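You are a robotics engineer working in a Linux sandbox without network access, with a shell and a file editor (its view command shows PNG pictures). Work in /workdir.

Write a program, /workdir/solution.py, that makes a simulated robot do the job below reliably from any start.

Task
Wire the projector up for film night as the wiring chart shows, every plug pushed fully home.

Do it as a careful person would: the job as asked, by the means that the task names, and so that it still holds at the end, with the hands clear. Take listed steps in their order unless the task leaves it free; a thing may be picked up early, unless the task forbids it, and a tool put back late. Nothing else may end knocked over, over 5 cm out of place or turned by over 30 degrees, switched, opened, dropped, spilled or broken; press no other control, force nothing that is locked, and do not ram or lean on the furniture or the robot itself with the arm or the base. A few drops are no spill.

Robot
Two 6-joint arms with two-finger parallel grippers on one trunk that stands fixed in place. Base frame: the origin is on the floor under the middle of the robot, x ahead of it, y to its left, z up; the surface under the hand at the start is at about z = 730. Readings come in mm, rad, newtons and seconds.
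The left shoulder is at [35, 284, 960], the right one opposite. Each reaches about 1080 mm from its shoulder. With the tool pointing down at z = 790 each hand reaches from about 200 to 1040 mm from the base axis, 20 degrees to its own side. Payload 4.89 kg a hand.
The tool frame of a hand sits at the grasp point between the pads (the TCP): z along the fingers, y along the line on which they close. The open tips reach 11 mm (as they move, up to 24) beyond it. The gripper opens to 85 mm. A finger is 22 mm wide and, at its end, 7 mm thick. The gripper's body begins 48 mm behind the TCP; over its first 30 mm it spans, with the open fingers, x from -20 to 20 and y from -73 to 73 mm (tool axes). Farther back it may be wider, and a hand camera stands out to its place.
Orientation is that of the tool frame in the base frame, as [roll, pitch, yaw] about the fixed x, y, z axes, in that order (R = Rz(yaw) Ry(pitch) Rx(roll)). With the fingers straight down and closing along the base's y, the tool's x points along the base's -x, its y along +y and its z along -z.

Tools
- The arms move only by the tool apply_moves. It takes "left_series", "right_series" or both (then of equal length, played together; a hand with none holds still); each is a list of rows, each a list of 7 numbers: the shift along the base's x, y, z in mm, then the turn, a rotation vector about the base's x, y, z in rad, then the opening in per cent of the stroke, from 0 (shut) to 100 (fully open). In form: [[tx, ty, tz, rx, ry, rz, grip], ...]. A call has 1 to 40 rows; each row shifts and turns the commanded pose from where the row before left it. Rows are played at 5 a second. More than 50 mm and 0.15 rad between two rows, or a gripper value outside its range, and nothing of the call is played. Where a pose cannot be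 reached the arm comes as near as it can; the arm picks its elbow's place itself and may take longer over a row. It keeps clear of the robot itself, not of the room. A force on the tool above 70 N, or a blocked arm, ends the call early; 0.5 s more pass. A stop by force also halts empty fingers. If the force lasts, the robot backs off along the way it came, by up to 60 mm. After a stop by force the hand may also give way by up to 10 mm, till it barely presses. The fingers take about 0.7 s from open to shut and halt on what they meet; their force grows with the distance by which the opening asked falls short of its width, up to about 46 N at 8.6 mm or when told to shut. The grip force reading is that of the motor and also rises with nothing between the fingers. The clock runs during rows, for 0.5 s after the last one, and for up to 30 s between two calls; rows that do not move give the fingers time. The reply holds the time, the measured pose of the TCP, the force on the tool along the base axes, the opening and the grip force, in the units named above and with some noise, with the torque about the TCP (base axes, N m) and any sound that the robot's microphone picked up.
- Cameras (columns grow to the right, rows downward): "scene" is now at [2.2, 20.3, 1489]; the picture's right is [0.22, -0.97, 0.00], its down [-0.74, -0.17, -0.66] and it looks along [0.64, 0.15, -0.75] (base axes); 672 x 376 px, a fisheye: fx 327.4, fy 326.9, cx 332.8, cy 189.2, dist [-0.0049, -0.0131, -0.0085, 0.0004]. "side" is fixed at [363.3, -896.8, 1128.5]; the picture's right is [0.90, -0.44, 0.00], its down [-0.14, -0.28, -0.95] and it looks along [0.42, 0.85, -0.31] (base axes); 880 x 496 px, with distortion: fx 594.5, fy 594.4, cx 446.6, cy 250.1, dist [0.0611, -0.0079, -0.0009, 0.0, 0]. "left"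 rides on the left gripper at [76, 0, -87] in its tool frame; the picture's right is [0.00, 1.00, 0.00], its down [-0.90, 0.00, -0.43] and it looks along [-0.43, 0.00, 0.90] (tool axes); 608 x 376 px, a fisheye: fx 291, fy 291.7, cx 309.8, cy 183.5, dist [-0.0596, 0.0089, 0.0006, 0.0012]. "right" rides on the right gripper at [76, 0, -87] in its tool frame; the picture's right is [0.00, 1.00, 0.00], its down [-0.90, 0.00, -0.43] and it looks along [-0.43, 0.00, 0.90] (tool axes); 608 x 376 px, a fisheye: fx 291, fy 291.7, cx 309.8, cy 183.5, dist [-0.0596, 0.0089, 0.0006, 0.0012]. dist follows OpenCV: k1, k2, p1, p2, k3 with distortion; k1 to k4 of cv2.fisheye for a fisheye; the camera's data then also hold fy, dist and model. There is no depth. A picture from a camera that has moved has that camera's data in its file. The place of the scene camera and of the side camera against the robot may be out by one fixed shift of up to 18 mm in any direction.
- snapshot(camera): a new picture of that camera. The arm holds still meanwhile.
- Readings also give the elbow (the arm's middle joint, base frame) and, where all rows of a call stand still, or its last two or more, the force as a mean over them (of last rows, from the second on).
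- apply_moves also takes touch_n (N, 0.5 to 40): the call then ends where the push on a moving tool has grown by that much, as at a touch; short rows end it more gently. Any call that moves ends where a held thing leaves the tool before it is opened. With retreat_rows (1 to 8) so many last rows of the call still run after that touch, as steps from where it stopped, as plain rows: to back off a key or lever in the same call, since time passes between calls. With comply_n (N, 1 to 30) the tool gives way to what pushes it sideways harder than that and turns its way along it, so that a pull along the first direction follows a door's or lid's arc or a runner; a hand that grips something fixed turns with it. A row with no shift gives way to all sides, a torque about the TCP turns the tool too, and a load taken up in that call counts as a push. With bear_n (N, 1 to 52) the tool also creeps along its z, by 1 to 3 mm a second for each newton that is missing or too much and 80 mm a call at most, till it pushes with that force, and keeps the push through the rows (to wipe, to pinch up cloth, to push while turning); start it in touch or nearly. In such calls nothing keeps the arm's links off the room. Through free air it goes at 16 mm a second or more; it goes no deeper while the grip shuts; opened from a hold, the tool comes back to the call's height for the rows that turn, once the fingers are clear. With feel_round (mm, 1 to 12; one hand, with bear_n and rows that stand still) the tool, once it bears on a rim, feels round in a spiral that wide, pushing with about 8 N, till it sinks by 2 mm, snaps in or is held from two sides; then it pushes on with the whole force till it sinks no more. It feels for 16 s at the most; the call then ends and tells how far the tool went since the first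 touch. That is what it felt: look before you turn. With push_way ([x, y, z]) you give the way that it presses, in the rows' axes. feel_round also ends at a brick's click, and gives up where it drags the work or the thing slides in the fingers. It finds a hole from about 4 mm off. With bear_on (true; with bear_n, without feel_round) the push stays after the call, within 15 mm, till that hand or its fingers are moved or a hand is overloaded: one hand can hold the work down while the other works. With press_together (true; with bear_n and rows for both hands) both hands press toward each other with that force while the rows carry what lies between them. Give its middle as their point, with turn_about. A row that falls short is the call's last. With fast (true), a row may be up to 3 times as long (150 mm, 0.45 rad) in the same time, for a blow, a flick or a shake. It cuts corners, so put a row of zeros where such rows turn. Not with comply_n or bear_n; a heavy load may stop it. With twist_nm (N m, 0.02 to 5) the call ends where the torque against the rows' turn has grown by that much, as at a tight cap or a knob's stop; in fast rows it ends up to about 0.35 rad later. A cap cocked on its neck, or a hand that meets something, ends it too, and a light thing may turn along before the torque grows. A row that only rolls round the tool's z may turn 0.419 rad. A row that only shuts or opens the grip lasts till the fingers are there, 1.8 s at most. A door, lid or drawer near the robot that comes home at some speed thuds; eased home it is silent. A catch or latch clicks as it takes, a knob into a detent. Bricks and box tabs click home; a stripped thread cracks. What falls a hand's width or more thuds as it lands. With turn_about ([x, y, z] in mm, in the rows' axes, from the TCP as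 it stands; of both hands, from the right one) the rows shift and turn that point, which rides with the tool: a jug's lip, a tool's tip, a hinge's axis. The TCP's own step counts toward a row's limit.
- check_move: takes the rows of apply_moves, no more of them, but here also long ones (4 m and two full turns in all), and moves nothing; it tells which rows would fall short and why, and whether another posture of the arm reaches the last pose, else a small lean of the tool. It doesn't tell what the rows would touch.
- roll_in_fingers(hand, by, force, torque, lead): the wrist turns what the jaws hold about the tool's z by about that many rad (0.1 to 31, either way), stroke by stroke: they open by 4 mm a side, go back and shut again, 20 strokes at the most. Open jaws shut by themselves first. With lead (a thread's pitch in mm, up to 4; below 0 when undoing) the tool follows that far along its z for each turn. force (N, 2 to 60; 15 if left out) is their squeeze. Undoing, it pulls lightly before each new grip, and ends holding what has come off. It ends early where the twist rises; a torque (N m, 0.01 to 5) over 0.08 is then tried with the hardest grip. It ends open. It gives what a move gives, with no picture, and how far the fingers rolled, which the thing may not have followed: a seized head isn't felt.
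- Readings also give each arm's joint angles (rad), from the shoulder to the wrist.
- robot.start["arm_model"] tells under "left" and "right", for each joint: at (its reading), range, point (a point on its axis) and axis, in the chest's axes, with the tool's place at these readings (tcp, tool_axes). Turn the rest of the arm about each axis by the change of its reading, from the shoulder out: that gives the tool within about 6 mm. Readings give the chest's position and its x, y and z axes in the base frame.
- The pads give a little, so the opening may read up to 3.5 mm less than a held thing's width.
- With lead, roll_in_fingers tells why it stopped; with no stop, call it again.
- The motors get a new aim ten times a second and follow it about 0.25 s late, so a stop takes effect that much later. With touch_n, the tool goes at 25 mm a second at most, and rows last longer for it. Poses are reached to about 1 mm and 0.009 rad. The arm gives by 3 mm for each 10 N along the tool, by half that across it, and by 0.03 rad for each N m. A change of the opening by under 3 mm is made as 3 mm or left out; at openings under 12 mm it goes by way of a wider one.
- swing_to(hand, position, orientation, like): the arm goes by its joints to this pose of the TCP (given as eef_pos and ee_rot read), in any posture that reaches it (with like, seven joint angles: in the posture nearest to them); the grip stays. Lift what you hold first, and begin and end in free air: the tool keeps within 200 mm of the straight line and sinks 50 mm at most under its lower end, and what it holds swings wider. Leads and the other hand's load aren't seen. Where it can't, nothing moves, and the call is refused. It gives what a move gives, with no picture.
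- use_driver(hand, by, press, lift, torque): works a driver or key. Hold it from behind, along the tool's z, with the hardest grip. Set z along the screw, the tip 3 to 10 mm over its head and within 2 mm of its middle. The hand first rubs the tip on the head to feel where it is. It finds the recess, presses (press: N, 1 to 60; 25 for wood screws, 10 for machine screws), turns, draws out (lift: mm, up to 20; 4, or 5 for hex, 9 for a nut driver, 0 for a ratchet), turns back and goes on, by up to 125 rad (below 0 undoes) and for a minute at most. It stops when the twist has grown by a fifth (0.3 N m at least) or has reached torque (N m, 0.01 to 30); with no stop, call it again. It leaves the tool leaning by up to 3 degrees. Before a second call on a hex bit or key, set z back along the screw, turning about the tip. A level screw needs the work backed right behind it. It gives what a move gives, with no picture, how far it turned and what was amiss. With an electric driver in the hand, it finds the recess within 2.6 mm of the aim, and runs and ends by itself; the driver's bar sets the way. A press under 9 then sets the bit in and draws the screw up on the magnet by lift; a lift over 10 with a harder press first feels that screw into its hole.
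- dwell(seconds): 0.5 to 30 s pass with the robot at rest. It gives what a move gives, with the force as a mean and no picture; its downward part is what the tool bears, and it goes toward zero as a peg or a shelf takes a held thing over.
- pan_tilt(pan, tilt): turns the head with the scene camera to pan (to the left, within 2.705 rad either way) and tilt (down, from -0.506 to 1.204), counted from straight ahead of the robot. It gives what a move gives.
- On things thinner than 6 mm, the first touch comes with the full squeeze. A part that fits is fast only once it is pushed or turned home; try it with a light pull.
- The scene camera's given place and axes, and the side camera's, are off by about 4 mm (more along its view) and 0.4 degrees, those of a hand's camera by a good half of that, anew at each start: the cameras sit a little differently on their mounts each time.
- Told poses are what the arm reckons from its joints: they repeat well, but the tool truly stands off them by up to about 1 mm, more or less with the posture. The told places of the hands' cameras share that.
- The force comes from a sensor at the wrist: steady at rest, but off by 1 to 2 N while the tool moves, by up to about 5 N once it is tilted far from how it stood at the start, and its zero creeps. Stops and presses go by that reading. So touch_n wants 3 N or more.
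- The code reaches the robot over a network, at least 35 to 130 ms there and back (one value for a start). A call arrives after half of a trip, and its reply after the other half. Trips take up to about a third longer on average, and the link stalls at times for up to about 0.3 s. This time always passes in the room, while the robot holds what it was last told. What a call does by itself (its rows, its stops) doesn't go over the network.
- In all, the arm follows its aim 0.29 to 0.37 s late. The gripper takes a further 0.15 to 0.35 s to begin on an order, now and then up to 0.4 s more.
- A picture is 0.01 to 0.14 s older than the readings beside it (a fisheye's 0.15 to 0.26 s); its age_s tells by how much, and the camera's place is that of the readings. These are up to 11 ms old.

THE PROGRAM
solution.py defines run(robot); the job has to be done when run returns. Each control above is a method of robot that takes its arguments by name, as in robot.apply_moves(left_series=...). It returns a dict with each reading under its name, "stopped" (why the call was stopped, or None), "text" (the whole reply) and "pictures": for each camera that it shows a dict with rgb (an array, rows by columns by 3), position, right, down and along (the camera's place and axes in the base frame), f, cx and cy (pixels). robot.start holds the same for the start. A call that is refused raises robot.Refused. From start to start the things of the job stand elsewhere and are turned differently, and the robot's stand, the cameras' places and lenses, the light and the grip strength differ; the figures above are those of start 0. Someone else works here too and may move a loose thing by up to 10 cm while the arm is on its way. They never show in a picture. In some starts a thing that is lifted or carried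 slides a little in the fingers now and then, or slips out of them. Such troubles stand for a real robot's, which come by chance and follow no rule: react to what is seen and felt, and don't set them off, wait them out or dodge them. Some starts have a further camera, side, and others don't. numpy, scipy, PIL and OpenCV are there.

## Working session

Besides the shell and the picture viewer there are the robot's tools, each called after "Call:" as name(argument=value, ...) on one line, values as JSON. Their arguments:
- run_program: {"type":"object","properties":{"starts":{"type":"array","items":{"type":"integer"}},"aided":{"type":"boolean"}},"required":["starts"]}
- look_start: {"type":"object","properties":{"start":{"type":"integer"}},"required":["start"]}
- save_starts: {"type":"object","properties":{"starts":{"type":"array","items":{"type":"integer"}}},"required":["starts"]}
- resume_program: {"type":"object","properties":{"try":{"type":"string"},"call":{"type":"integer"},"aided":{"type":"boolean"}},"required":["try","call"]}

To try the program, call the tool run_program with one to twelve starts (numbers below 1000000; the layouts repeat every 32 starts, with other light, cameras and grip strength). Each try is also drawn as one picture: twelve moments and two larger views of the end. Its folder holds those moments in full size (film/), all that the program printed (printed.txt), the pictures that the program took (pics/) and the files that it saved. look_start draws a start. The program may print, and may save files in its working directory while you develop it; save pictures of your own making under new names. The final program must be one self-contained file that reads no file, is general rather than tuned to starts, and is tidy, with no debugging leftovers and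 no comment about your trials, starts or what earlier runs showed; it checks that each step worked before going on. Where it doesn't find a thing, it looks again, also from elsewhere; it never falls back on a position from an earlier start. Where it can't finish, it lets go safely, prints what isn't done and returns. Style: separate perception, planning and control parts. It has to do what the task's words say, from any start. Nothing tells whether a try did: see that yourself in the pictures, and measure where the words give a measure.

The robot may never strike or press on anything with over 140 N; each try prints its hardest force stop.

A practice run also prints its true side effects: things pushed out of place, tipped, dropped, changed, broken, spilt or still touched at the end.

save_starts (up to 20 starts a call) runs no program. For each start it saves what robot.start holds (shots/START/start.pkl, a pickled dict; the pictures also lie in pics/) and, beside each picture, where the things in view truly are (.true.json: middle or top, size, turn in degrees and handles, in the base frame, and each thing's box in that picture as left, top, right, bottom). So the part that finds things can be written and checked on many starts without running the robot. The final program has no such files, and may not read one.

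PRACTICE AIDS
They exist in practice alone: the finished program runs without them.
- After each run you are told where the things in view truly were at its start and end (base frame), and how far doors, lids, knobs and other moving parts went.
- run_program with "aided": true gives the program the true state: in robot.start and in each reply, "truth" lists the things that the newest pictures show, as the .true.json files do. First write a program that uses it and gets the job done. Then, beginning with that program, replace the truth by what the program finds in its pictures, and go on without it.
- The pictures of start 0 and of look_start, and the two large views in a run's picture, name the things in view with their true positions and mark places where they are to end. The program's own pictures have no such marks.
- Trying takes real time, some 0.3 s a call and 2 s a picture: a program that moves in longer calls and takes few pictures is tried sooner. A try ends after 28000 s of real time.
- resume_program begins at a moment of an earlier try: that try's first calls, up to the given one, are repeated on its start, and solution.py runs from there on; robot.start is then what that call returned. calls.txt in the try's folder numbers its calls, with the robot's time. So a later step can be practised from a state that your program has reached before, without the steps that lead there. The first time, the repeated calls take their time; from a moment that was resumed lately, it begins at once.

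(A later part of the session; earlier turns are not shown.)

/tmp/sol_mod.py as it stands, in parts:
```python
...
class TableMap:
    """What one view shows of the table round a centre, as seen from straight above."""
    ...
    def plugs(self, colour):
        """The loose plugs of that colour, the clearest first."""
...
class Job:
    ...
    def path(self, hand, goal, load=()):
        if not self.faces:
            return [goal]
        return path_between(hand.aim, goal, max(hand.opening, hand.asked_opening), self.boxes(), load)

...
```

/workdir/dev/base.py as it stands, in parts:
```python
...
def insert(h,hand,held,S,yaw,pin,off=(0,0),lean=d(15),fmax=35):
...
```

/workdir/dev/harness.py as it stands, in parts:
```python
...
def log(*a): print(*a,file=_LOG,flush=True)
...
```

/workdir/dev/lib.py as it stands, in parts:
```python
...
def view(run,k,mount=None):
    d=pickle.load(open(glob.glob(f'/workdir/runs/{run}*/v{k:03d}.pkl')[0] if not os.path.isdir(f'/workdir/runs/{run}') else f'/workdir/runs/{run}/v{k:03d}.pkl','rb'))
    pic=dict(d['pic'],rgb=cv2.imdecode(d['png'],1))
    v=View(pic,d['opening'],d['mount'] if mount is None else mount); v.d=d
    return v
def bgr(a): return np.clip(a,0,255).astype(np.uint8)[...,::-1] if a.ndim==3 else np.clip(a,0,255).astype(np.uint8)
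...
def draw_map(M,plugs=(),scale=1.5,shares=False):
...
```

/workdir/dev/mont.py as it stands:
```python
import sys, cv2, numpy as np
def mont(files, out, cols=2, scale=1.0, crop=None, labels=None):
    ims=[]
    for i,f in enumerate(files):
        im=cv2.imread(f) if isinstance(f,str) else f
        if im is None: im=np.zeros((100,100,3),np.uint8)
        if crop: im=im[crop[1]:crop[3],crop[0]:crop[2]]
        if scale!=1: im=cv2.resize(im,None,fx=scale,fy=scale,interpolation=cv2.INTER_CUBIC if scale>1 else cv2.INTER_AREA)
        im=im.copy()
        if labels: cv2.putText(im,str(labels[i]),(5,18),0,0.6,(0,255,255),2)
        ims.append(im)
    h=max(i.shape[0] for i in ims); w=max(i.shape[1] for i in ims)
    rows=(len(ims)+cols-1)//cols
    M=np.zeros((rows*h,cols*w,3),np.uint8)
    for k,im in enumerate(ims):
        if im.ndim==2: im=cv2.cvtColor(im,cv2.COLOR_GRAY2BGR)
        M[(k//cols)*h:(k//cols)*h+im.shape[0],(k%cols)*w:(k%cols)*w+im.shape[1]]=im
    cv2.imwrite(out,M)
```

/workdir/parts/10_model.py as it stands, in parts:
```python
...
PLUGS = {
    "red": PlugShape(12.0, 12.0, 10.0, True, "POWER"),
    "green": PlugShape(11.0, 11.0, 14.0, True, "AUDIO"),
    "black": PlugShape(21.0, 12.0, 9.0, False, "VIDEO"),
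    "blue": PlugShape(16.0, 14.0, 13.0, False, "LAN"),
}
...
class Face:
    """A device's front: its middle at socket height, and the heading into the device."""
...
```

Call:
run_program(starts=[0,2,4,6,11,14,20,31], aided=true)

```text
start 0: the program ran to its end; ended at 707 s after 386 calls; force stops 0; side effects: none; picture: runs/009_start0/film.png
truly, at the start (base frame, mm): red lead middle [774.0, 122.0, 733.0]; red plug middle [758.0, 326.0, 736.0], turned 4.0 degrees; red plug middle [786.0, -82.0, 736.0], turned -176.0 degrees; green lead middle [763.0, -32.0, 733.0]; green plug middle [721.0, 237.0, 735.0], turned 8.0 degrees; green plug middle [801.0, -301.0, 735.0], turned -172.0 degrees; black lead middle [825.0, -268.0, 733.0]; black plug middle [825.0, -23.0, 736.0], turned 0.0 degrees; black plug middle [822.0, -512.0, 736.0], turned 180.0 degrees; blue lead middle [644.0, -184.0, 733.0]; blue plug middle [645.0, 23.0, 737.0], turned -1.0 degrees; blue plug middle [639.0, -390.0, 737.0], turned 179.0 degrees; loudspeaker middle [916.0, 280.0, 806.0], turned -86.0 degrees
truly, at the end (base frame, mm): red lead middle [746.0, 133.0, 734.0]; red plug middle [759.0, 335.0, 736.0], turned 4.0 degrees; red plug middle [709.0, -68.0, 736.0], turned 171.0 degrees; green lead middle [756.0, -35.0, 733.0]; green plug middle [721.0, 235.0, 736.0], turned 9.0 degrees; green plug middle [775.0, -306.0, 736.0], turned -175.0 degrees; black lead middle [748.0, -274.0, 756.0]; black plug middle [861.0, -151.0, 782.0], turned -91.0 degrees; black plug middle [864.0, -397.0, 782.0], turned -90.0 degrees; blue lead middle [639.0, -242.0, 733.0]; blue plug middle [646.0, -36.0, 737.0], turned -2.0 degrees; blue plug middle [638.0, -448.0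, 737.0], turned -176.0 degrees
seated 2

start 2: the program ran to its end; ended at 907 s after 537 calls; force stops 0; side effects: none; picture: runs/009_start2/film.png
truly, at the start (base frame, mm): red lead middle [765.0, 127.0, 733.0]; red plug middle [747.0, 331.0, 736.0], turned 4.0 degrees; red plug middle [779.0, -78.0, 736.0], turned -176.0 degrees; green lead middle [719.0, -97.0, 733.0]; green plug middle [756.0, 170.0, 735.0], turned -5.0 degrees; green plug middle [709.0, -364.0, 735.0], turned -168.0 degrees; black lead middle [719.0, -78.0, 733.0]; black plug middle [648.0, 156.0, 736.0], turned 17.0 degrees; black plug middle [788.0, -311.0, 736.0], turned -164.0 degrees; blue lead middle [670.0, -211.0, 733.0]; blue plug middle [669.0, -5.0, 737.0], turned 0.0 degrees; blue plug middle [667.0, -418.0, 737.0], turned 180.0 degrees
truly, at the end (base frame, mm): red lead middle [718.0, 58.0, 763.0]; red plug middle [864.0, 155.0, 782.0], turned -93.0 degrees; red plug middle [733.0, -49.0, 781.0], turned -58.0 degrees; green lead middle [695.0, -46.0, 745.0]; green plug middle [793.0, 166.0, 736.0], turned -61.0 degrees; green plug middle [766.0, -97.0, 782.0], turned -57.0 degrees; black lead middle [721.0, -286.0, 743.0]; black plug middle [713.0, -65.0, 736.0], turned -13.0 degrees; black plug middle [864.0, -397.0, 782.0], turned -90.0 degrees; blue lead middle [720.0, -242.0, 748.0]; blue plug middle [865.0, -249.0, 782.0], turned -90.0 degrees; blue plug middle [756.0, -340.0, 737.0], turned -119.0 degrees
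seated 6

start 4: the program ran to its end; ended at 810 s after 502 calls; force stops 0; side effects: none; picture: runs/009_start4/film.png
truly, at the start (base frame, mm): red lead middle [761.0, 108.0, 733.0]; red plug middle [746.0, 312.0, 736.0], turned 4.0 degrees; red plug middle [772.0, -96.0, 736.0], turned -176.0 degrees; green lead middle [687.0, 35.0, 733.0]; green plug middle [677.0, 307.0, 735.0], turned 2.0 degrees; green plug middle [693.0, -237.0, 735.0], turned -178.0 degrees; black lead middle [743.0, -250.0, 733.0]; black plug middle [724.0, -6.0, 736.0], turned 4.0 degrees; black plug middle [758.0, -494.0, 736.0], turned -176.0 degrees; blue lead middle [647.0, -121.0, 733.0]; blue plug middle [623.0, 84.0, 737.0], turned 6.0 degrees; blue plug middle [667.0, -327.0, 737.0], turned -174.0 degrees
truly, at the end (base frame, mm): red lead middle [737.0, 99.0, 750.0]; red plug middle [859.0, 162.0, 736.0], turned -96.0 degrees; red plug middle [827.0, 33.0, 782.0], turned -85.0 degrees; green lead middle [684.0, 116.0, 742.0]; green plug middle [843.0, 266.0, 782.0], turned -79.0 degrees; green plug middle [674.0, -131.0, 736.0], turned -177.0 degrees; black lead middle [740.0, -273.0, 755.0]; black plug middle [840.0, -144.0, 782.0], turned -86.0 degrees; black plug middle [864.0, -397.0, 782.0], turned -90.0 degrees; blue lead middle [639.0, -122.0, 733.0]; blue plug middle [623.0, 83.0, 737.0], turned 6.0 degrees; blue plug middle [648.0, -328.0, 737.0], turned -175.0 degrees
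seated 5

start 6: the program ran to its end; ended at 786 s after 412 calls; force stops 0; side effects: none; picture: runs/009_start6/film.png
truly, at the start (base frame, mm): red lead middle [777.0, 50.0, 733.0]; red plug middle [734.0, 251.0, 736.0], turned 13.0 degrees; red plug middle [816.0, -151.0, 736.0], turned -168.0 degrees; green lead middle [679.0, 17.0, 733.0]; green plug middle [665.0, 288.0, 735.0], turned 2.0 degrees; green plug middle [689.0, -255.0, 735.0], turned -178.0 degrees; black lead middle [754.0, -78.0, 734.0]; black plug middle [773.0, 165.0, 736.0], turned -4.0 degrees; black plug middle [737.0, -322.0, 736.0], turned 178.0 degrees; blue lead middle [715.0, -290.0, 733.0]; blue plug middle [725.0, -84.0, 737.0], turned -3.0 degrees; blue plug middle [701.0, -496.0, 737.0], turned 177.0 degrees
truly, at the end (base frame, mm): red lead middle [746.0, -94.0, 735.0]; red plug middle [763.0, 97.0, 736.0], turned -177.0 degrees; red plug middle [692.0, -130.0, 736.0], turned -177.0 degrees; green lead middle [712.0, 114.0, 743.0]; green plug middle [861.0, 289.0, 782.0], turned -86.0 degrees; green plug middle [678.0, -143.0, 735.0], turned 171.0 degrees; black lead middle [748.0, -243.0, 743.0]; black plug middle [779.0, -17.0, 736.0], turned -23.0 degrees; black plug middle [863.0, -397.0, 782.0], turned -90.0 degrees; blue lead middle [701.0, -289.0, 736.0]; blue plug middle [647.0, -97.0, 738.0], turned 31.0 degrees; blue plug middle [704.0, -494.0, 737.0], turned -180.0 degrees
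seated 2

start 11: the program ran to its end; ended at 654 s after 351 calls; force stops 0; side effects: none; picture: runs/009_start11/film.png
truly, at the start (base frame, mm): red lead middle [800.0, 218.0, 733.0]; red plug middle [785.0, 423.0, 736.0], turned 4.0 degrees; red plug middle [811.0, 14.0, 736.0], turned -176.0 degrees; green lead middle [773.0, 119.0, 733.0]; green plug middle [727.0, 387.0, 735.0], turned 9.0 degrees; green plug middle [813.0, -150.0, 735.0], turned -173.0 degrees; black lead middle [801.0, -172.0, 733.0]; black plug middle [746.0, 67.0, 736.0], turned 15.0 degrees; black plug middle [836.0, -414.0, 736.0], turned -173.0 degrees; blue lead middle [658.0, -211.0, 733.0]; blue plug middle [648.0, -4.0, 737.0], turned 2.0 degrees; blue plug middle [664.0, -417.0, 737.0], turned -178.0 degrees; loudspeaker middle [918.0, 359.0, 806.0], turned -75.0 degrees
truly, at the end (base frame, mm): red lead middle [671.0, 226.0, 733.0]; red plug middle [677.0, 429.0, 736.0], turned 0.0 degrees; red plug middle [690.0, 25.0, 736.0], turned -161.0 degrees; green lead middle [759.0, 109.0, 733.0]; green plug middle [729.0, 378.0, 736.0], turned 9.0 degrees; green plug middle [769.0, -162.0, 736.0], turned -174.0 degrees; black lead middle [736.0, -197.0, 743.0]; black plug middle [750.0, 29.0, 736.0], turned -13.0 degrees; black plug middle [864.0, -347.0, 781.0], turned -91.0 degrees; blue lead middle [660.0, -215.0, 733.0]; blue plug middle [648.0, -9.0, 737.0], turned 2.0 degrees; blue plug middle [666.0, -421.0, 737.0], turned -179.0 degrees
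seated 1

start 14: the program ran to its end; ended at 657 s after 362 calls; force stops 0; side effects: none; picture: runs/009_start14/film.png
truly, at the start (base frame, mm): red lead middle [783.0, 115.0, 733.0]; red plug middle [747.0, 317.0, 736.0], turned 7.0 degrees; red plug middle [815.0, -88.0, 736.0], turned -172.0 degrees; green lead middle [743.0, 87.0, 733.0]; green plug middle [703.0, 356.0, 735.0], turned 8.0 degrees; green plug middle [781.0, -182.0, 735.0], turned -172.0 degrees; black lead middle [800.0, -121.0, 733.0]; black plug middle [752.0, 119.0, 736.0], turned 13.0 degrees; black plug middle [844.0, -362.0, 736.0], turned -169.0 degrees; blue lead middle [640.0, -85.0, 733.0]; blue plug middle [644.0, 122.0, 737.0], turned -2.0 degrees; blue plug middle [632.0, -291.0, 737.0], turned 178.0 degrees; loudspeaker middle [911.0, 342.0, 806.0], turned -98.0 degrees; projector middle [935.0, -16.0, 776.0], turned -91.0 degrees
truly, at the end (base frame, mm): red lead middle [714.0, 127.0, 752.0]; red plug middle [864.0, 205.0, 782.0], turned 90.0 degrees; red plug middle [693.0, -49.0, 736.0], turned 15.0 degrees; green lead middle [740.0, 86.0, 733.0]; green plug middle [703.0, 356.0, 736.0], turned 8.0 degrees; green plug middle [771.0, -184.0, 736.0], turned -173.0 degrees; black lead middle [742.0, -195.0, 745.0]; black plug middle [764.0, 32.0, 736.0], turned -13.0 degrees; black plug middle [863.0, -347.0, 782.0], turned -90.0 degrees; blue lead middle [640.0, -85.0, 733.0]; blue plug middle [644.0, 122.0, 737.0], turned -2.0 degrees; blue plug middle [632.0, -291.0, 737.0], turned 178.0 degrees
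seated 2

start 20: the program ran to its end; ended at 623 s after 332 calls; force stops 0; side effects: none; picture: runs/009_start20/film.png
truly, at the start (base frame, mm): red lead middle [770.0, 167.0, 733.0]; red plug middle [728.0, 368.0, 736.0], turned 11.0 degrees; red plug middle [808.0, -34.0, 736.0], turned -169.0 degrees; green lead middle [705.0, 173.0, 733.0]; green plug middle [705.0, 445.0, 735.0], turned 0.0 degrees; green plug middle [700.0, -99.0, 735.0], turned 180.0 degrees; black lead middle [787.0, -212.0, 733.0]; black plug middle [767.0, 32.0, 736.0], turned 4.0 degrees; black plug middle [804.0, -455.0, 736.0], turned -176.0 degrees; blue lead middle [652.0, -239.0, 733.0]; blue plug middle [656.0, -32.0, 737.0], turned -2.0 degrees; blue plug middle [644.0, -445.0, 737.0], turned 178.0 degrees; loudspeaker middle [929.0, 341.0, 806.0], turned -99.0 degrees; projector middle [938.0, 1.0, 776.0], turned -83.0 degrees
truly, at the end (base frame, mm): red lead middle [682.0, 235.0, 734.0]; red plug middle [755.0, 423.0, 736.0], turned -20.0 degrees; red plug middle [659.0, 42.0, 736.0], turned -159.0 degrees; green lead middle [703.0, 176.0, 733.0]; green plug middle [706.0, 447.0, 736.0], turned 2.0 degrees; green plug middle [701.0, -96.0, 736.0], turned -180.0 degrees; black lead middle [731.0, -200.0, 745.0]; black plug middle [729.0, 29.0, 736.0], turned -7.0 degrees; black plug middle [864.0, -347.0, 782.0], turned -91.0 degrees; blue lead middle [672.0, -231.0, 733.0]; blue plug middle [655.0, -28.0, 737.0], turned -8.0 degrees; blue plug middle [707.0, -433.0, 737.0], turned -175.0 degrees
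seated 1

start 31: the program ran to its end; ended at 652 s after 376 calls; force stops 0; side effects: none; picture: runs/009_start31/film.png
truly, at the start (base frame, mm): red lead middle [824.0, 102.0, 733.0]; red plug middle [819.0, 307.0, 736.0], turned 1.0 degrees; red plug middle [825.0, -103.0, 736.0], turned -179.0 degrees; green lead middle [701.0, 136.0, 733.0]; green plug middle [676.0, 407.0, 735.0], turned 5.0 degrees; green plug middle [722.0, -135.0, 735.0], turned -175.0 degrees; black lead middle [790.0, -235.0, 733.0]; black plug middle [774.0, 9.0, 736.0], turned 3.0 degrees; black plug middle [803.0, -479.0, 736.0], turned -177.0 degrees; blue lead middle [689.0, -66.0, 733.0]; blue plug middle [651.0, 137.0, 737.0], turned 10.0 degrees; blue plug middle [723.0, -270.0, 737.0], turned -170.0 degrees
truly, at the end (base frame, mm): red lead middle [754.0, 137.0, 763.0]; red plug middle [864.0, 205.0, 782.0], turned 90.0 degrees; red plug middle [853.0, 79.0, 782.0], turned -65.0 degrees; green lead middle [686.0, 138.0, 733.0]; green plug middle [676.0, 407.0, 735.0], turned 5.0 degrees; green plug middle [722.0, -129.0, 736.0], turned -170.0 degrees; black lead middle [745.0, -196.0, 747.0]; black plug middle [725.0, 33.0, 736.0], turned 17.0 degrees; black plug middle [864.0, -347.0, 782.0], turned -91.0 degrees; blue lead middle [689.0, -66.0, 733.0]; blue plug middle [651.0, 137.0, 737.0], turned 10.0 degrees; blue plug middle [723.0, -270.0, 737.0], turned -169.0 degrees
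seated 3
```

```bash
cd /workdir; cat > dev/show.sh <<'E'
#!/bin/bash
# show.sh run pattern
grep -E "$2" /workdir/runs/$1/log.txt | sed -E 's/np.float(64|32)//g; s/array//g; s/ +/ /g; s/0\.2617993877991494/15/g; s/0\.4363323129985824/25/g; s/[()]//g' | tr -d "'" | cut -c1-${3:-170}
E
chmod +x dev/show.sh; dev/show.sh 009_start0 '^(CHOSEN|  close|  grasp|  touched|  gripped|  socket|  RESULT|  TRY|  rest)' | head -100
```

```text
CHOSEN black MEDIA PLAYER, VIDEO right shift, 0.0, 0
 close [[ 822.85, -513.3 ], -90, 0.82] [TRUE, [ 822. , -512.5, 736. ], -90, 90]
 grasp right shift, 0.0, 0 1.75 0.0
 touched -1.27 [-0.7 0. 1.2]
 gripped 21.3 [ 0.15 -0.23 -0.57]
 rest [ 782.85 -491.47 754.87] -90
CHOSEN black PROJECTOR, VIDEO 2 right shift, 0.0, -45
 close [[826.95, -12.96], 90, 0.74] [TRUE, [824.98, -10.5 , 736. ], 92, 90]
 grasp right shift, 0.0, -45 2.46 0.0
 touched -3.28 [2.2 1. 1. ]
 gripped 35.9 [ 0.15 0.05 -1.78]
 rest [702.75 -37.15 756.28] 45
CHOSEN black MEDIA PLAYER, VIDEO right straight, right, 15
 close [[ 784.9 , -495.65], -100, 0.84] [TRUE, [ 783.92, -495.49, 736. ], -99, 90]
 grasp right straight, right, 15 -0.25 0.0
 touched -1.03 [-1. -0.9 0.6]
 gripped 20.8 [ 0.14 -0.13 -0.23]
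 socket [ 877.26, -398. , 782.2 ], [-2.99, -0.48, 0.69], -0.7, 0.93
 TRY black MEDIA PLAYER, VIDEO right 0 0
 RESULT black MEDIA PLAYER, VIDEO right [1.07 0.41 0.08] [-7.59 -1.09 -0.1 ] [heard: snap]
CHOSEN black PROJECTOR, VIDEO 2 right straight, right, 15
 close [[704.5, -24.8], 86, 0.92] [TRUE, [702.03, -23.5 , 736. ], 87, 90]
 grasp right straight, right, 15 -0.25 0.0
 touched -1.53 [ 1.3 -0.1 2.6]
 gripped 20.8 [ 0.39 0.09 -0.83]
 socket [ 874.46, -151.54, 781.71], [-0.67, -0.12, 0.26], -1.0, 0.93
 TRY black PROJECTOR, VIDEO 2 right 0 0
 RESULT black PROJECTOR, VIDEO 2 right [ 1.6 -0.53 0.29] [-6.27 -1.51 1.3 ] [heard: snap]
CHOSEN green PROJECTOR, AUDIO right straight, right, 15
 close [[ 795.65, -300.79], -78, 0.99] [TRUE, [ 795.62, -300.04, 736. ], -79, 90]
 grasp right shift, 0.0, 0 2.55 4.3
 gripped 10.9 [ 0.05 0.19 -0.5 ]
 rest [ 775.65 -300.79 758.3 ] -78
CHOSEN red PROJECTOR, POWER left straight, left, 15
 close [[785.85, -83.55], -86, 1.0] [TRUE, [786., -82., 736.], -86, 90]
 grasp right shift, 0.0, 0 2.59 4.3
 close [[786.75, -83.35], -86, 1.0] [TRUE, [786., -82., 736.], -86, 90]
 grasp right shift, 0.0, 0 2.59 4.3
 gripped 11.7 [ 0.25 -0.25 -0.2 ]
 rest [706.75 -63.35 758.3 ] -86
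CHOSEN green PROJECTOR, AUDIO right straight, right, 15
 close [[ 775.15, -301.54], -82, 0.99] [TRUE, [ 775.69, -301.02, 735. ], -81, 90]
 grasp right shift, 0.0, 180 2.85 4.3
 gripped 10.4 [-0.75 0.34 -0.1 ]
 rest [ 775.15 -301.54 758.3 ] 98
CHOSEN green PROJECTOR, AUDIO right straight, right, 15
 close [[ 775.1 , -302.95], -84, 1.0] [TRUE, [ 774.72, -303.02, 735. ], -82, 90]
 grasp right shift, 37.0, 0 3.12 0.0
 touched -0.57 [-0.4 -0.7 0.5]
 gripped 3.1 [0.7 0.39 0.73]
 rest [ 770.4 -258.19 754.87] -84
CHOSEN green PROJECTOR, AUDIO right straight, right, 15
 close [[ 775.35, -303.84], -84, 0.99] [TRUE, [ 774.83, -304.01, 736. ], -85, 90]
 grasp right shift, 55.0, 0 3.3 0.0
 close [] [TRUE, [ 774.83, -304.01, 736. ], -85, 90]
CHOSEN green LOUDSPEAKER, AUDIO left straight, left, 15
 close [[721.2 , 231.82], 100, 0.79] [TRUE, [721.31, 233.02, 736. ], 99, 90]
 grasp left shift, 55.0, 0 3.3 0.0
 close [] [TRUE, [721.31, 233.02, 736. ], 99, 90]
CHOSEN red PROJECTOR, POWER left straight, left, 15
 close [[705.8 , -66.94], -94, 1.0] [TRUE, [706., -65., 736.], -94, 90]
 grasp right shift, 0.0, 180 2.85 4.3
 close [[707.2 , -64.64], -96, 0.89] [TRUE, [706., -65., 736.], -94, 90]
 grasp right shift, 0.0, 180 2.85 4.3
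 gripped 11.7 [ 0.5 -0.26 -0.5 ]
 rest [707.2 -64.64 758.3 ] 84
CHOSEN red PROJECTOR, POWER left straight, left, 15
 close [[706.4, -68.1], -98, 1.0] [TRUE, [707., -67., 736.], -98, 90]
 grasp right shift, 37.0, 0 3.12 0.0
 close [[710.8, -45.3], -98, 0.71] [TRUE, [707., -67., 736.], -98, 90]
 grasp left shift, 37.0, 0 3.12 0.0
 close [] [TRUE, [707., -67., 736.], -98, 90]
CHOSEN red PROJECTOR, POWER right straight, right, 15
 close [[707.4 , -68.24], -98, 1.0] [TRUE, [707., -67., 736.], -98, 90]
 grasp left shift, 37.0, 0 3.12 0.0
 close [[706.1 , -68.94], -98, 1.0] [TRUE, [707., -67., 736.], -98, 90]
 grasp right shift, 37.0, 0 3.12 0.0
 close [[710.8 , -46.64], -98, 0.72] [TRUE, [707., -67., 736.], -98, 90]
 grasp right straight, right, 15 -0.16 0.0
 touched -0.53 [-0.6 -0.1 0.1]
 gripped 2.1 [1.13 0.62 3.77]
 rest [711.97 -38.32 756.03] -98
CHOSEN blue MODEM, LAN right straight, right, 15
 close [[646.3 , 20.76], 88, 0.98] [TRUE, [644.97, 21.5 , 737. ], 89, 90]
 grasp left shift, 0.0, 0 2.55 4.3
 close [[645. , 21.96], 88, 1.0] [TRUE, [644.97, 21.5 , 737. ], 89, 90]
 grasp left shift, 0.0, 0 2.55 4.3
 gripped 16.1 [-0.5 -0.16 0.3 ]
 rest [645. -38.04 758.3 ] 88
CHOSEN blue MODEM, LAN right straight, right, 15
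 close [[646.1 , -38.09], 88, 0.98] [TRUE, [644.95, -38.5 , 737. ], 88, 90]
 grasp left shift, 0.0, 180 2.85 4.3
 close [[645. , -42.59], 88, 0.9] [TRUE, [644.95, -38.5 , 737. ], 88, 90]
 grasp left shift, 0.0, 180 2.85 4.3
 gripped 16.1 [ 0.3 -0.01 -0.7 ]
 rest [645. -42.59 758.3 ] -92
CHOSEN green PROJECTOR, AUDIO right straight, right, 25
 close [[ 775.4 , -304.59], -86, 0.99] [TRUE, [ 774.83, -304.01, 736. ], -85, 90]
 grasp right shift, 55.0, 0 3.3 0.0
 close [] [TRUE, [ 774.83, -304.01, 736. ], -85, 90]
```

View /workdir/runs/009_start2/film.png

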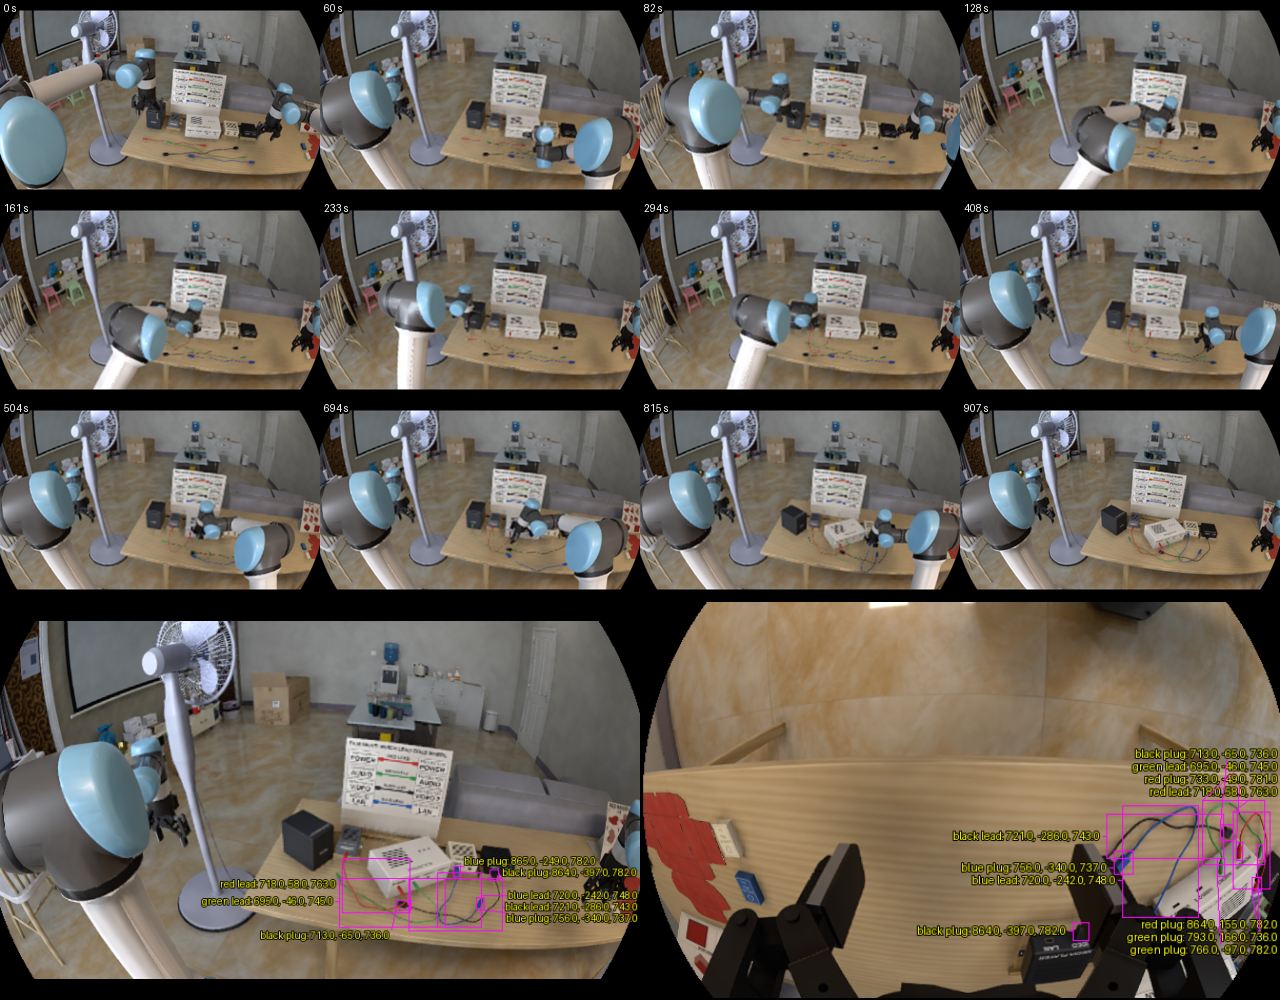

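```bash
cd /workdir; stat -c '%y' runs/009_start2/v000.pkl runs/009_start2/log.txt; dev/show.sh 009_start2 '^(CHOSEN|  socket|  RESULT|  TRY|  refit (PROJ|LOUD)|  gripped)' 150 | tail -62
```

```text
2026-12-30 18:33:11.058191012 +0000
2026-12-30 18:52:57.971982798 +0000
CHOSEN black MEDIA PLAYER, VIDEO right straight, right, 15
 gripped 20.7 [-0.22 0.39 -0.03]
 socket [ 876.18, -397.87, 783.73], [-3.35, 0.25, 1.28], -0.5, 0.85
 TRY black MEDIA PLAYER, VIDEO right 0 0
 RESULT black MEDIA PLAYER, VIDEO right [3.8 0.28 0.03] [-8.22 1.62 -0.3 ] [heard: snap]
 refit PROJECTOR [-1.19, -0.41, 1.73], -0.0, 0.8
 refit LOUDSPEAKER [ 0.29, -0.31, 1.07], -0.6, 0.88
CHOSEN green PROJECTOR, AUDIO right straight, right, 15
 gripped 10.5 [ 0.4 -0.11 0.8 ]
 refit PROJECTOR [-1.19, -0.39, 2.01], 0.0, 0.79
 refit LOUDSPEAKER [ 0.56, -0.32, 0.79], -0.1, 0.89
CHOSEN green PROJECTOR, AUDIO right straight, right, 15
 gripped 10.8 [ 1.05 -1.15 -0.4 ]
 refit PROJECTOR [-1.43, -0.21, 2.11], -0.0, 0.79
 refit LOUDSPEAKER [ 0.04, -0.54, 1.41], -0.7, 0.89
CHOSEN green PROJECTOR, AUDIO right straight, right, 15
 gripped 10.8 [-0.26 -0.59 0.97]
 socket [845.41, -31.18, 782.47], [-0.82, -0.76, 0.51], 3.8, 0.86
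 TRY green PROJECTOR, AUDIO right 0 0
 RESULT green PROJECTOR, AUDIO right [0.31 0.15 0.15] [-8.44 -1.85 -0.1 ] [heard: snap]
 refit PROJECTOR [-0.56, 0.58, 1.58], -0.1, 0.71
 refit LOUDSPEAKER [-0.18, -0.61, 1.23], -0.3, 0.88
CHOSEN blue MEDIA PLAYER, LAN right straight, right, 15
 gripped 15.9 [ 0.3 -0.45 0. ]
 refit PROJECTOR [-0.34, 0.53, 1.56], -0.1, 0.72
 refit LOUDSPEAKER [ 0.12, -0.41, 1.28], -1.0, 0.88
CHOSEN green LOUDSPEAKER, AUDIO left shift, 0.0, 0
 gripped 10.8 [-0.21 -0.56 0.97]
 socket [866.56, 300.58, 782.85], [-0.55, 0.37, -0.32], -3.2, 0.83
 TRY green LOUDSPEAKER, AUDIO left 0 0
 RESULT green LOUDSPEAKER, AUDIO left [ 0.34 -0.58 0.36] [-7.94 0.55 2.3 ] [heard: snap]
 refit PROJECTOR [-0.51, 0.54, 1.66], -0.1, 0.72
 refit LOUDSPEAKER [ 1.12, -0.68, 1.21], 3.1, 0.88
CHOSEN black PROJECTOR, VIDEO 2 right shift, 55.0, 0
 refit PROJECTOR [-0.63, 0.48, 1.67], -0.1, 0.72
 refit LOUDSPEAKER [ 0.8 , -0.92, 1.25], 2.1, 0.87
CHOSEN black PROJECTOR, VIDEO 2 right shift, 73.0, 0
 refit PROJECTOR [-0.37, 0.51, 1.61], -0.1, 0.72
 refit LOUDSPEAKER [ 0.91, -0.79, 1.52], 2.9, 0.87
CHOSEN black PROJECTOR, VIDEO 2 right shift, 55.0, 180
 gripped 21.3 [-0.35 -0.37 0.17]
 refit PROJECTOR None
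 refit LOUDSPEAKER None
CHOSEN blue MODEM, LAN left shift, 0.0, 0
 gripped 15.9 [-0. -0.43 0.3 ]
 refit PROJECTOR None
 refit LOUDSPEAKER None
CHOSEN blue MEDIA PLAYER, LAN right shift, 0.0, 180
 gripped 15.9 [-0.3 -0.6 0.1]
 refit PROJECTOR None
 refit LOUDSPEAKER None
CHOSEN blue MODEM, LAN right straight, right, 15
 gripped 15.9 [0.16 0.76 0.77]
 socket [ 877.55, -249.72, 783.05], [-2.16, 0.32, 0.81], -0.3, 0.96
 TRY blue MODEM, LAN right 0 0
 RESULT blue MODEM, LAN right [2.07 0.16 0.05] [-14.99 -2.49 1.5 ] [heard: snap]
 refit PROJECTOR None
 refit LOUDSPEAKER None
CHOSEN blue MEDIA PLAYER, LAN right shift, 0.0, 0
 gripped 15.6 [-0. 0.3 0. ]
 refit PROJECTOR None
 refit LOUDSPEAKER None
```

```bash
cd /workdir; grep -n -B3 '  close' runs/009_start0/log.txt | grep snap | awk '{print $NF}' | tr '\n' ' '; cat > /tmp/a.py <<'E'
import sys,time; sys.path.insert(0,'/workdir/dev')
from lib import *
import subprocess
ks=[int(x) for x in subprocess.getoutput("grep -B3 '  close' /workdir/runs/009_start0/log.txt | grep snap | awk '{print $NF}'").split()]
F=[Face('PROJECTOR',np.array([876.5,-62,782]),-0.017),Face('LOUDSPEAKER',np.array([836.7,274.4,782]),0.07),Face('MODEM',np.array([877,-275,782]),0),Face('MEDIA PLAYER',np.array([877,-425,782]),0)]
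ims=[]
for k in [ks[i] for i in (4,5,10,11,12)]+[ks[-4]]:
    v=view('009_start0',k)
    c=v.d['place']
    M=TableMap(v,F,[],c,90,0.8)
    P=[p for c in PLUGS for p in M.plugs(c)]
    ims+=[draw_map(M,[],1.3),draw_map(M,P,1.3,True)]
mont(ims,'view/a.png',cols=6)
E
python /tmp/a.py
```

```text
23 27 31 42 53 57 58 62 66 70 71 75 76 80 81 85 86 87 91 92 93 97 98 102 103 107 108 112 113 117 
```

View /workdir/view/a.png

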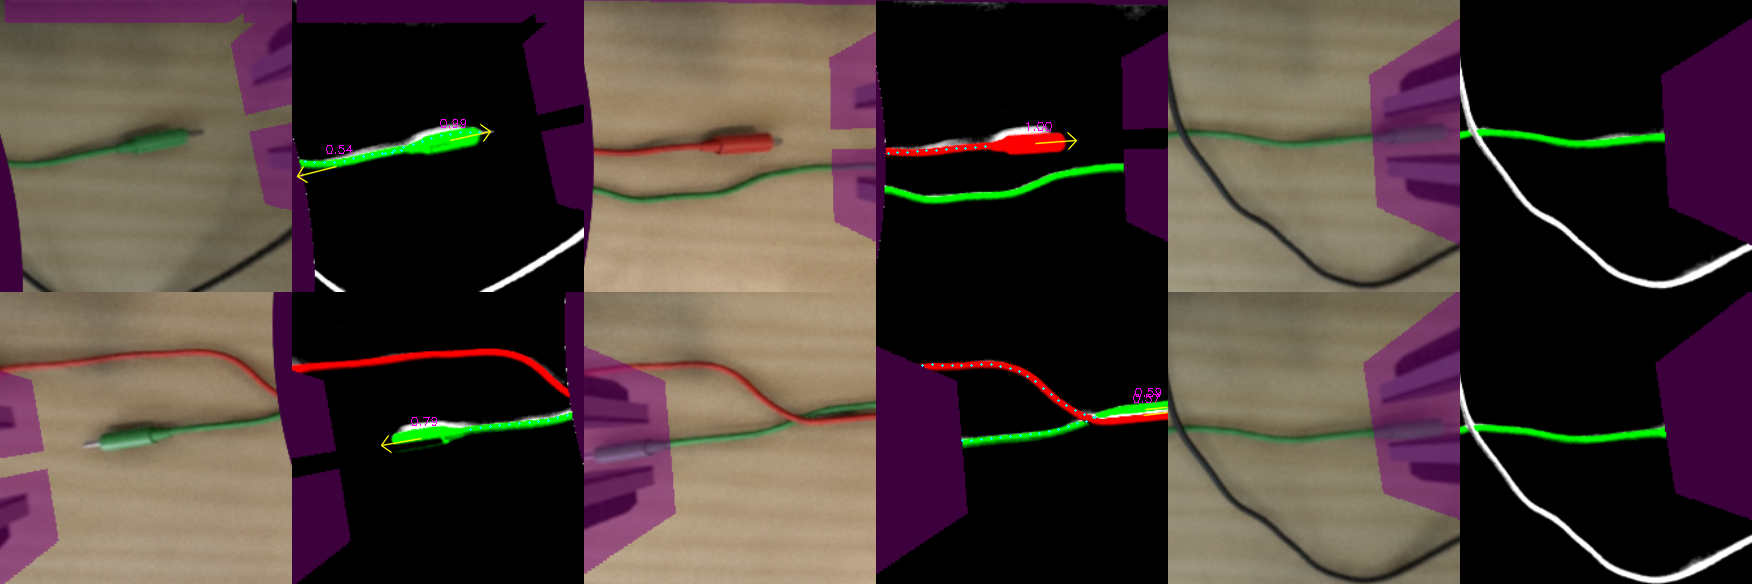

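```bash
cd /workdir; n=$(grep -n "55.0, 180" runs/009_start2/log.txt | grep CHOSEN | head -1 | cut -d: -f1); sed -n "$((n-8)),$((n+30))p" runs/009_start2/log.txt | sed -E 's/np.float(64|32)//g; s/array//g; s/ +/ /g' | cut -c1-200
```

```text
 refit LOUDSPEAKER (([ 0.91, -0.79, 1.52]), (2.9), 0.87)
 refit POWER SUPPLY None
 refit MODEM (([-0.63, -0.73, 0.65]), (0.3), 0.89)
 refit MEDIA PLAYER (([ 3.82, -1.22, -0.7 ]), (-0.4), 0.81)
survey [('black', ([721.25, 17.52]), 86, 0.75), ('blue', ([668.5 , 13.27]), 54, 0.94), ('blue', ([ 647.5 , -368.75]), -76, 0.92)]
 option black [721.25 17.52] ('PROJECTOR', 'VIDEO 2') ('right', ('shift', 55.0, 180), (3.6))
 option blue [668.5 13.27] ('MODEM', 'LAN') ('left', ('shift', 0.0, -45), (2.46))
 option blue [ 647.5 -368.75] ('MEDIA PLAYER', 'LAN') ('right', ('shift', 0.0, 0), (2.55))
CHOSEN black ('PROJECTOR', 'VIDEO 2') right ('shift', 55.0, 180)
#411 t686.5 l n18 [540.2, 599.5, 999.9] h-0.1 l0.3 F [0.1, 0.2, 0.3] w 85.2 
#411 t686.5 r n18 [717.0, -41.2, 835.2] h-93.9 l5.2 F [-0.2, 0.2, -0.2] w 14.4 
#412 snap right view 110
 close [(([724.3 , 15.92]), 84, 0.71)] [('TRUE', ([721.03, 17.5 , 736. ]), 86, 90)]
 grasp right ('straight', 'right', (0.2617993877991494)) -0.25 0.0
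#413 t693.8 l n31 [540.2, 599.5, 999.9] h-0.1 l0.3 F [0.0, 0.0, 0.2] w 85.2 
#413 t693.8 r n31 [722.4, 6.0, 834.8] h84.0 l15.1 F [-0.1, -0.2, -0.5] w 31.5 
#414 snap right view 111
 close [(([722.7 , 16.42]), 82, 0.78)] [('TRUE', ([721.03, 17.5 , 736. ]), 86, 90)]
 grasp right ('shift', 0.0, 0) 1.75 0.0
#415 t695.1 r n1 [720.9, 10.0, 834.9] h82.0 l15.1 F [0.4, -0.2, -0.4] w 31.5 
#416 t697.0 r n6 [721.8, 10.3, 771.6] h82.0 l15.1 F [-0.1, 0.0, 0.4] w 31.5 
#417 t698.8 r n5 [721.6, 10.6, 760.2] h82.0 l15.1 F [0.5, 0.3, 0.4] w 31.5 {'touch_n': 4} 
#418 t700.9 r n9 [721.7, 10.6, 755.4] h82.0 l15.1 F [-0.1, 0.1, 0.4] w 31.5 {'touch_n': 4} ['stopped in row 8 (right hand): the force on the tool changed by as much as was asked; the commanded pose no
 touched -0.63 [-0.1 0.1 0.4]
#419 t702.2 r n3 [721.5, 10.8, 756.0] h82.0 l15.1 F [-0.7, -0.6, 0.5] w 31.5 
#420 t703.9 r n3 [721.6, 10.7, 756.2] h82.0 l15.1 F [-0.2, -0.7, 0.5] w 21.3 
 gripped 21.3 [-0.35 -0.37 0.17]
 rest [701.95 -88.93 756.03] 82
#421 t705.3 r n3 [721.3, 10.3, 785.8] h82.1 l15.1 F [-0.3, -0.1, -0.8] w 21.3 
#422 t707.4 r n7 [705.1, -85.5, 787.9] h82.3 l15.5 F [11.1, 11.5, 0.7] w 21.3 
#423 t709.5 r n10 [707.5, -84.1, 775.6] h82.5 l15.8 F [4.6, 5.5, 1.3] w 21.3 {'touch_n': 4} ['stopped in row 8 (right hand): the force on the tool changed by as much as was asked; the commanded pose n
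#424 t712.6 r n3 [709.4, -82.8, 777.6] h82.5 l16.0 F [1.6, 2.0, -0.5] w 33.9 
#425 t715.0 r n5 [704.5, -95.9, 821.3] h82.5 l16.1 F [7.8, 10.4, -3.6] w 34.5 
#426 t719.0 l n16 [684.6, 282.5, 956.3] h-0.1 l10.1 F [0.0, -0.1, 0.4] w 85.2 ['heard: pop']
#426 t719.0 r n16 [683.5, -424.0, 954.6] h-0.0 l9.7 F [0.9, 0.6, -0.3] w 85.2 ['heard: pop']
#427 snap left view 112
#428 snap right view 113
#429 t722.5 l n13 [540.4, 599.7, 999.8] h-0.4 l0.3 F [0.1, -0.3, 0.4] w 85.2 
#429 t722.5 r n13 [683.4, -62.8, 956.0] h-0.0 l9.7 F [-0.5, 0.0, -0.5] w 85.2 
```

```bash
cd /workdir; for s in 0 2 4 6 11 14 20 31; do echo "== $s"; dev/show.sh 009_start$s '^(  RESULT|  TRY)' 120 | awk '/TRY/{n++} /RESULT/{print n, $0; n=0} END{if(n)print n" tries without result"}'; done
```

```text
== 0
1  RESULT black MEDIA PLAYER, VIDEO right [1.07 0.41 0.08] [-7.59 -1.09 -0.1 ] [heard: snap]
1  RESULT black PROJECTOR, VIDEO 2 right [ 1.6 -0.53 0.29] [-6.27 -1.51 1.3 ] [heard: snap]
== 2
1  RESULT red PROJECTOR, POWER left [-0.17 -0.3 0.01] [-3.23 -3.5 -0.8 ] [heard: snap]
1  RESULT red POWER SUPPLY, POWER left [ 0.63 -0.35 0.05] [-8.65 0.52 1. ] [heard: snap]
1  RESULT black MEDIA PLAYER, VIDEO right [3.8 0.28 0.03] [-8.22 1.62 -0.3 ] [heard: snap]
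1  RESULT green PROJECTOR, AUDIO right [0.31 0.15 0.15] [-8.44 -1.85 -0.1 ] [heard: snap]
1  RESULT green LOUDSPEAKER, AUDIO left [ 0.34 -0.58 0.36] [-7.94 0.55 2.3 ] [heard: snap]
1  RESULT blue MODEM, LAN right [2.07 0.16 0.05] [-14.99 -2.49 1.5 ] [heard: snap]
== 4
1  RESULT red PROJECTOR, POWER left [3.7 0.84 0.33] [-8.05 2.09 -0.1 ] []
1  RESULT black MEDIA PLAYER, VIDEO right [3.36 0.55 0.18] [-5.89 -0.78 -0.8 ] [heard: snap]
1  RESULT black PROJECTOR, VIDEO 2 right [2.05 0.41 0.08] [-8.34 -2.33 1. ] [heard: snap]
1  RESULT red POWER SUPPLY, POWER left [ 3.76 -0.32 -5.15] [-17.03 2.06 -5.1 ] []
1  RESULT green LOUDSPEAKER, AUDIO left [ 1.26 -1.02 -0.83] [-6.69 -2.32 -0.1 ] [heard: snap]
== 6
1  RESULT black MEDIA PLAYER, VIDEO right [ 2.67 0.43 -0.27] [-4. -1.02 -0.2 ] [heard: snap]
1  RESULT green LOUDSPEAKER, AUDIO left [ 3.15 0.51 -1.55] [-16.33 4.35 0.5 ] []
== 11
1  RESULT black MEDIA PLAYER, VIDEO right [ 3.32 0.26 -0.84] [-4.2 -0.54 -1.2 ] [heard: snap]
== 14
1  RESULT red POWER SUPPLY, POWER left [0.02 0.04 0.05] [-3.78 0.71 0.4 ] [heard: snap]
1  RESULT black MEDIA PLAYER, VIDEO right [ 3.57 0.94 -0.03] [-3.21 1.98 -0.6 ] []
== 20
1  RESULT black MEDIA PLAYER, VIDEO right [3.27 0.23 0.08] [-4.5 -0.53 -0.1 ] [heard: snap]
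== 31
1  RESULT red PROJECTOR, POWER left [-0.67 -0.45 0.08] [-7.56 2.24 0. ] [heard: snap]
1  RESULT red POWER SUPPLY, POWER left [ 0.36 -0.2 -0.02] [-4.6 0.15 1.4 ] [heard: snap]
1  RESULT black MEDIA PLAYER, VIDEO right [2.53 0.44 0.26] [-3.72 1.55 -1. ] [heard: snap]
```

```bash
cd /workdir; cat > dev/trace.py <<'E'
import sys,re
for run in sys.argv[1:]:
    cur=None
    for l in open(f'/workdir/runs/{run}/log.txt'):
        if l.startswith('  TRY'): cur=run[4:]+' '+re.sub(r"[()',]",'',l[6:].strip())+': '
        elif l.startswith('    in') and cur:
            n=[float(x) for x in re.findall(r'-?\d+\.?\d*',l.split("['")[0])]
            if n[0]>-1 and (abs(n[3])>1.5 or 'snap' in l): cur+=f"{n[0]:.1f}:{-n[3]:.0f}{'*' if 'snap' in l else ''} "
        elif l.startswith('  RESULT') and cur: print(cur); cur=None
E
python dev/trace.py 009_start{0,2,4,6,11,14,20,31}
```

```text
start0 black MEDIA PLAYER VIDEO right 0 0: 1.9:2 2.8:5 3.3:6 3.5:8 4.3:9 4.5:11 5.1:12 5.2:14 6.2:15 6.2:18 6.2:21 10.1:13* 
start0 black PROJECTOR VIDEO 2 right 0 0: 0.6:2 1.0:3 1.8:5 2.1:7 2.7:10 2.8:11 3.9:11 4.3:13 4.9:14 4.9:17 6.4:16 6.9:17 10.4:8* 
start2 red PROJECTOR POWER left 0 0: 2.8:2 3.6:4 4.4:4 4.7:5 5.4:7 5.9:8 6.1:9 7.9:8 8.8:8 9.8:8* 
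start2 red POWER SUPPLY POWER left 0 0: 2.2:2 3.2:3 3.6:5 4.1:7 4.5:9 4.8:10 5.6:11 5.8:13 6.6:16 6.8:18 6.9:20 7.0:21 10.6:16* 
start2 black MEDIA PLAYER VIDEO right 0 0: 4.6:2 4.8:3 5.4:5 5.9:7 6.6:11 6.6:12 6.9:14 7.6:14 7.8:17 8.9:18 8.9:19 9.0:24 9.0:24 12.7:19* 
start2 green PROJECTOR AUDIO right 0 0: 5.5:2 6.8:2 6.8:3 8.1:4 9.0:4 9.5:6 10.4:7 10.9:9 11.2:9 12.4:10 13.8:10 14.3:10* 
start2 green LOUDSPEAKER AUDIO left 0 0: 4.8:2 5.3:2 6.1:3 7.6:3 7.9:3 8.8:6 9.1:7 9.2:8 9.8:9 10.9:12 10.9:12 11.9:13 12.9:12 14.3:12* 
start2 blue MODEM LAN right 0 0: 6.1:2 6.3:3 6.9:5 9.3:3 9.3:3 10.1:6 10.3:8 10.9:9 11.9:11 12.0:14 12.0:14 14.0:14 14.1:18 14.5:20 14.5:20 14.6:26 15.0:28* 
start4 red PROJECTOR POWER left 0 0: 2.6:2 3.8:3 3.8:3 4.8:7 4.8:10 5.6:11 5.6:11 5.6:16 7.2:15 7.2:16 9.0:14 9.0:17 11.6:13 11.6:18 13.6:14 
start4 black MEDIA PLAYER VIDEO right 0 0: 4.3:2 4.4:3 4.8:4 5.7:7 6.0:8 7.0:10 7.4:12 7.3:13 7.9:14 8.0:17 11.3:11* 
start4 black PROJECTOR VIDEO 2 right 0 0: 3.2:2 3.4:3 4.2:5 4.2:6 4.6:8 5.7:10 6.0:12 6.0:13 7.2:14 9.6:10 9.7:14 11.0:12* 
start4 red POWER SUPPLY POWER left 0 0: 3.8:3 3.9:7 3.8:10 3.9:14 3.8:17 3.9:20 3.8:23 3.8:23 4.3:25 4.8:26 5.4:27 6.4:29 7.1:29 7.5:29 8.8:30 8.8:30 10.4:30 11.3:30 12.1:31 12.6:31 13.5:31 
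start4 green LOUDSPEAKER AUDIO left 0 0: 4.2:3 5.5:3 6.2:4 6.7:5 7.0:6 9.4:3 9.9:5 9.8:6 10.7:8 11.0:10 11.4:12 11.6:13 12.2:14 14.7:12 15.2:11* 
start6 black MEDIA PLAYER VIDEO right 0 0: 5.7:2 6.7:5 6.9:7 7.6:7 8.1:9 8.2:9 9.0:11 9.4:12 11.7:10* 
start6 green LOUDSPEAKER AUDIO left 0 0: 3.3:2 4.0:4 4.4:5 5.0:8 6.7:5 7.3:5 7.3:10 7.5:13 7.6:13 7.9:15 9.7:15 10.2:15 11.8:15 11.8:15 13.1:16 13.1:19 13.0:22 13.6:23 13.7:25 13.7:27 14.8:28 15.9:28 17.2:28 
start11 black MEDIA PLAYER VIDEO right 0 0: 5.2:3 6.0:4 6.3:6 6.5:7 7.3:8 7.9:9 8.9:12 10.8:9 10.8:11 12.4:10* 
start14 red POWER SUPPLY POWER left 0 0: 2.8:2 3.9:3 4.3:4 5.3:6 5.8:6 6.0:7 6.8:8 7.8:8 9.0:8 10.0:8* 
start14 black MEDIA PLAYER VIDEO right 0 0: 5.4:2 6.0:3 6.7:4 7.0:6 7.6:8 7.8:9 8.8:9 9.6:12 10.1:13 12.6:9 
start20 black MEDIA PLAYER VIDEO right 0 0: 4.1:3 4.8:5 5.2:7 5.9:10 6.0:12 6.7:12 6.8:14 7.9:14 8.0:17 8.0:21 11.5:12* 
start31 red PROJECTOR POWER left 0 0: 1.3:3 1.7:3 2.5:5 3.1:6 3.4:7 4.0:9 4.2:10 5.2:13 5.5:13 7.0:12 7.7:13 9.3:13* 
start31 red POWER SUPPLY POWER left 0 0: 2.5:2 3.1:3 4.1:5 4.4:7 5.1:7 5.3:9 5.5:10 6.3:13 6.6:14 8.8:11 10.3:11* 
start31 black MEDIA PLAYER VIDEO right 0 0: 3.2:2 4.1:4 4.7:6 5.1:8 6.0:10 6.0:10 6.8:13 6.8:14 9.3:10 9.6:11 9.6:14 11.5:12* 
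```

```bash
cd /workdir; cat > /tmp/a.py <<'E'
import sys,time; sys.path.insert(0,'/workdir/dev')
from lib import *
ims=[bgr(view('009_start2',k).rgb) for k in (109,110,111)]
mont(ims,'view/a.png',cols=3)
E
python /tmp/a.py
```

```text
(no output)
```

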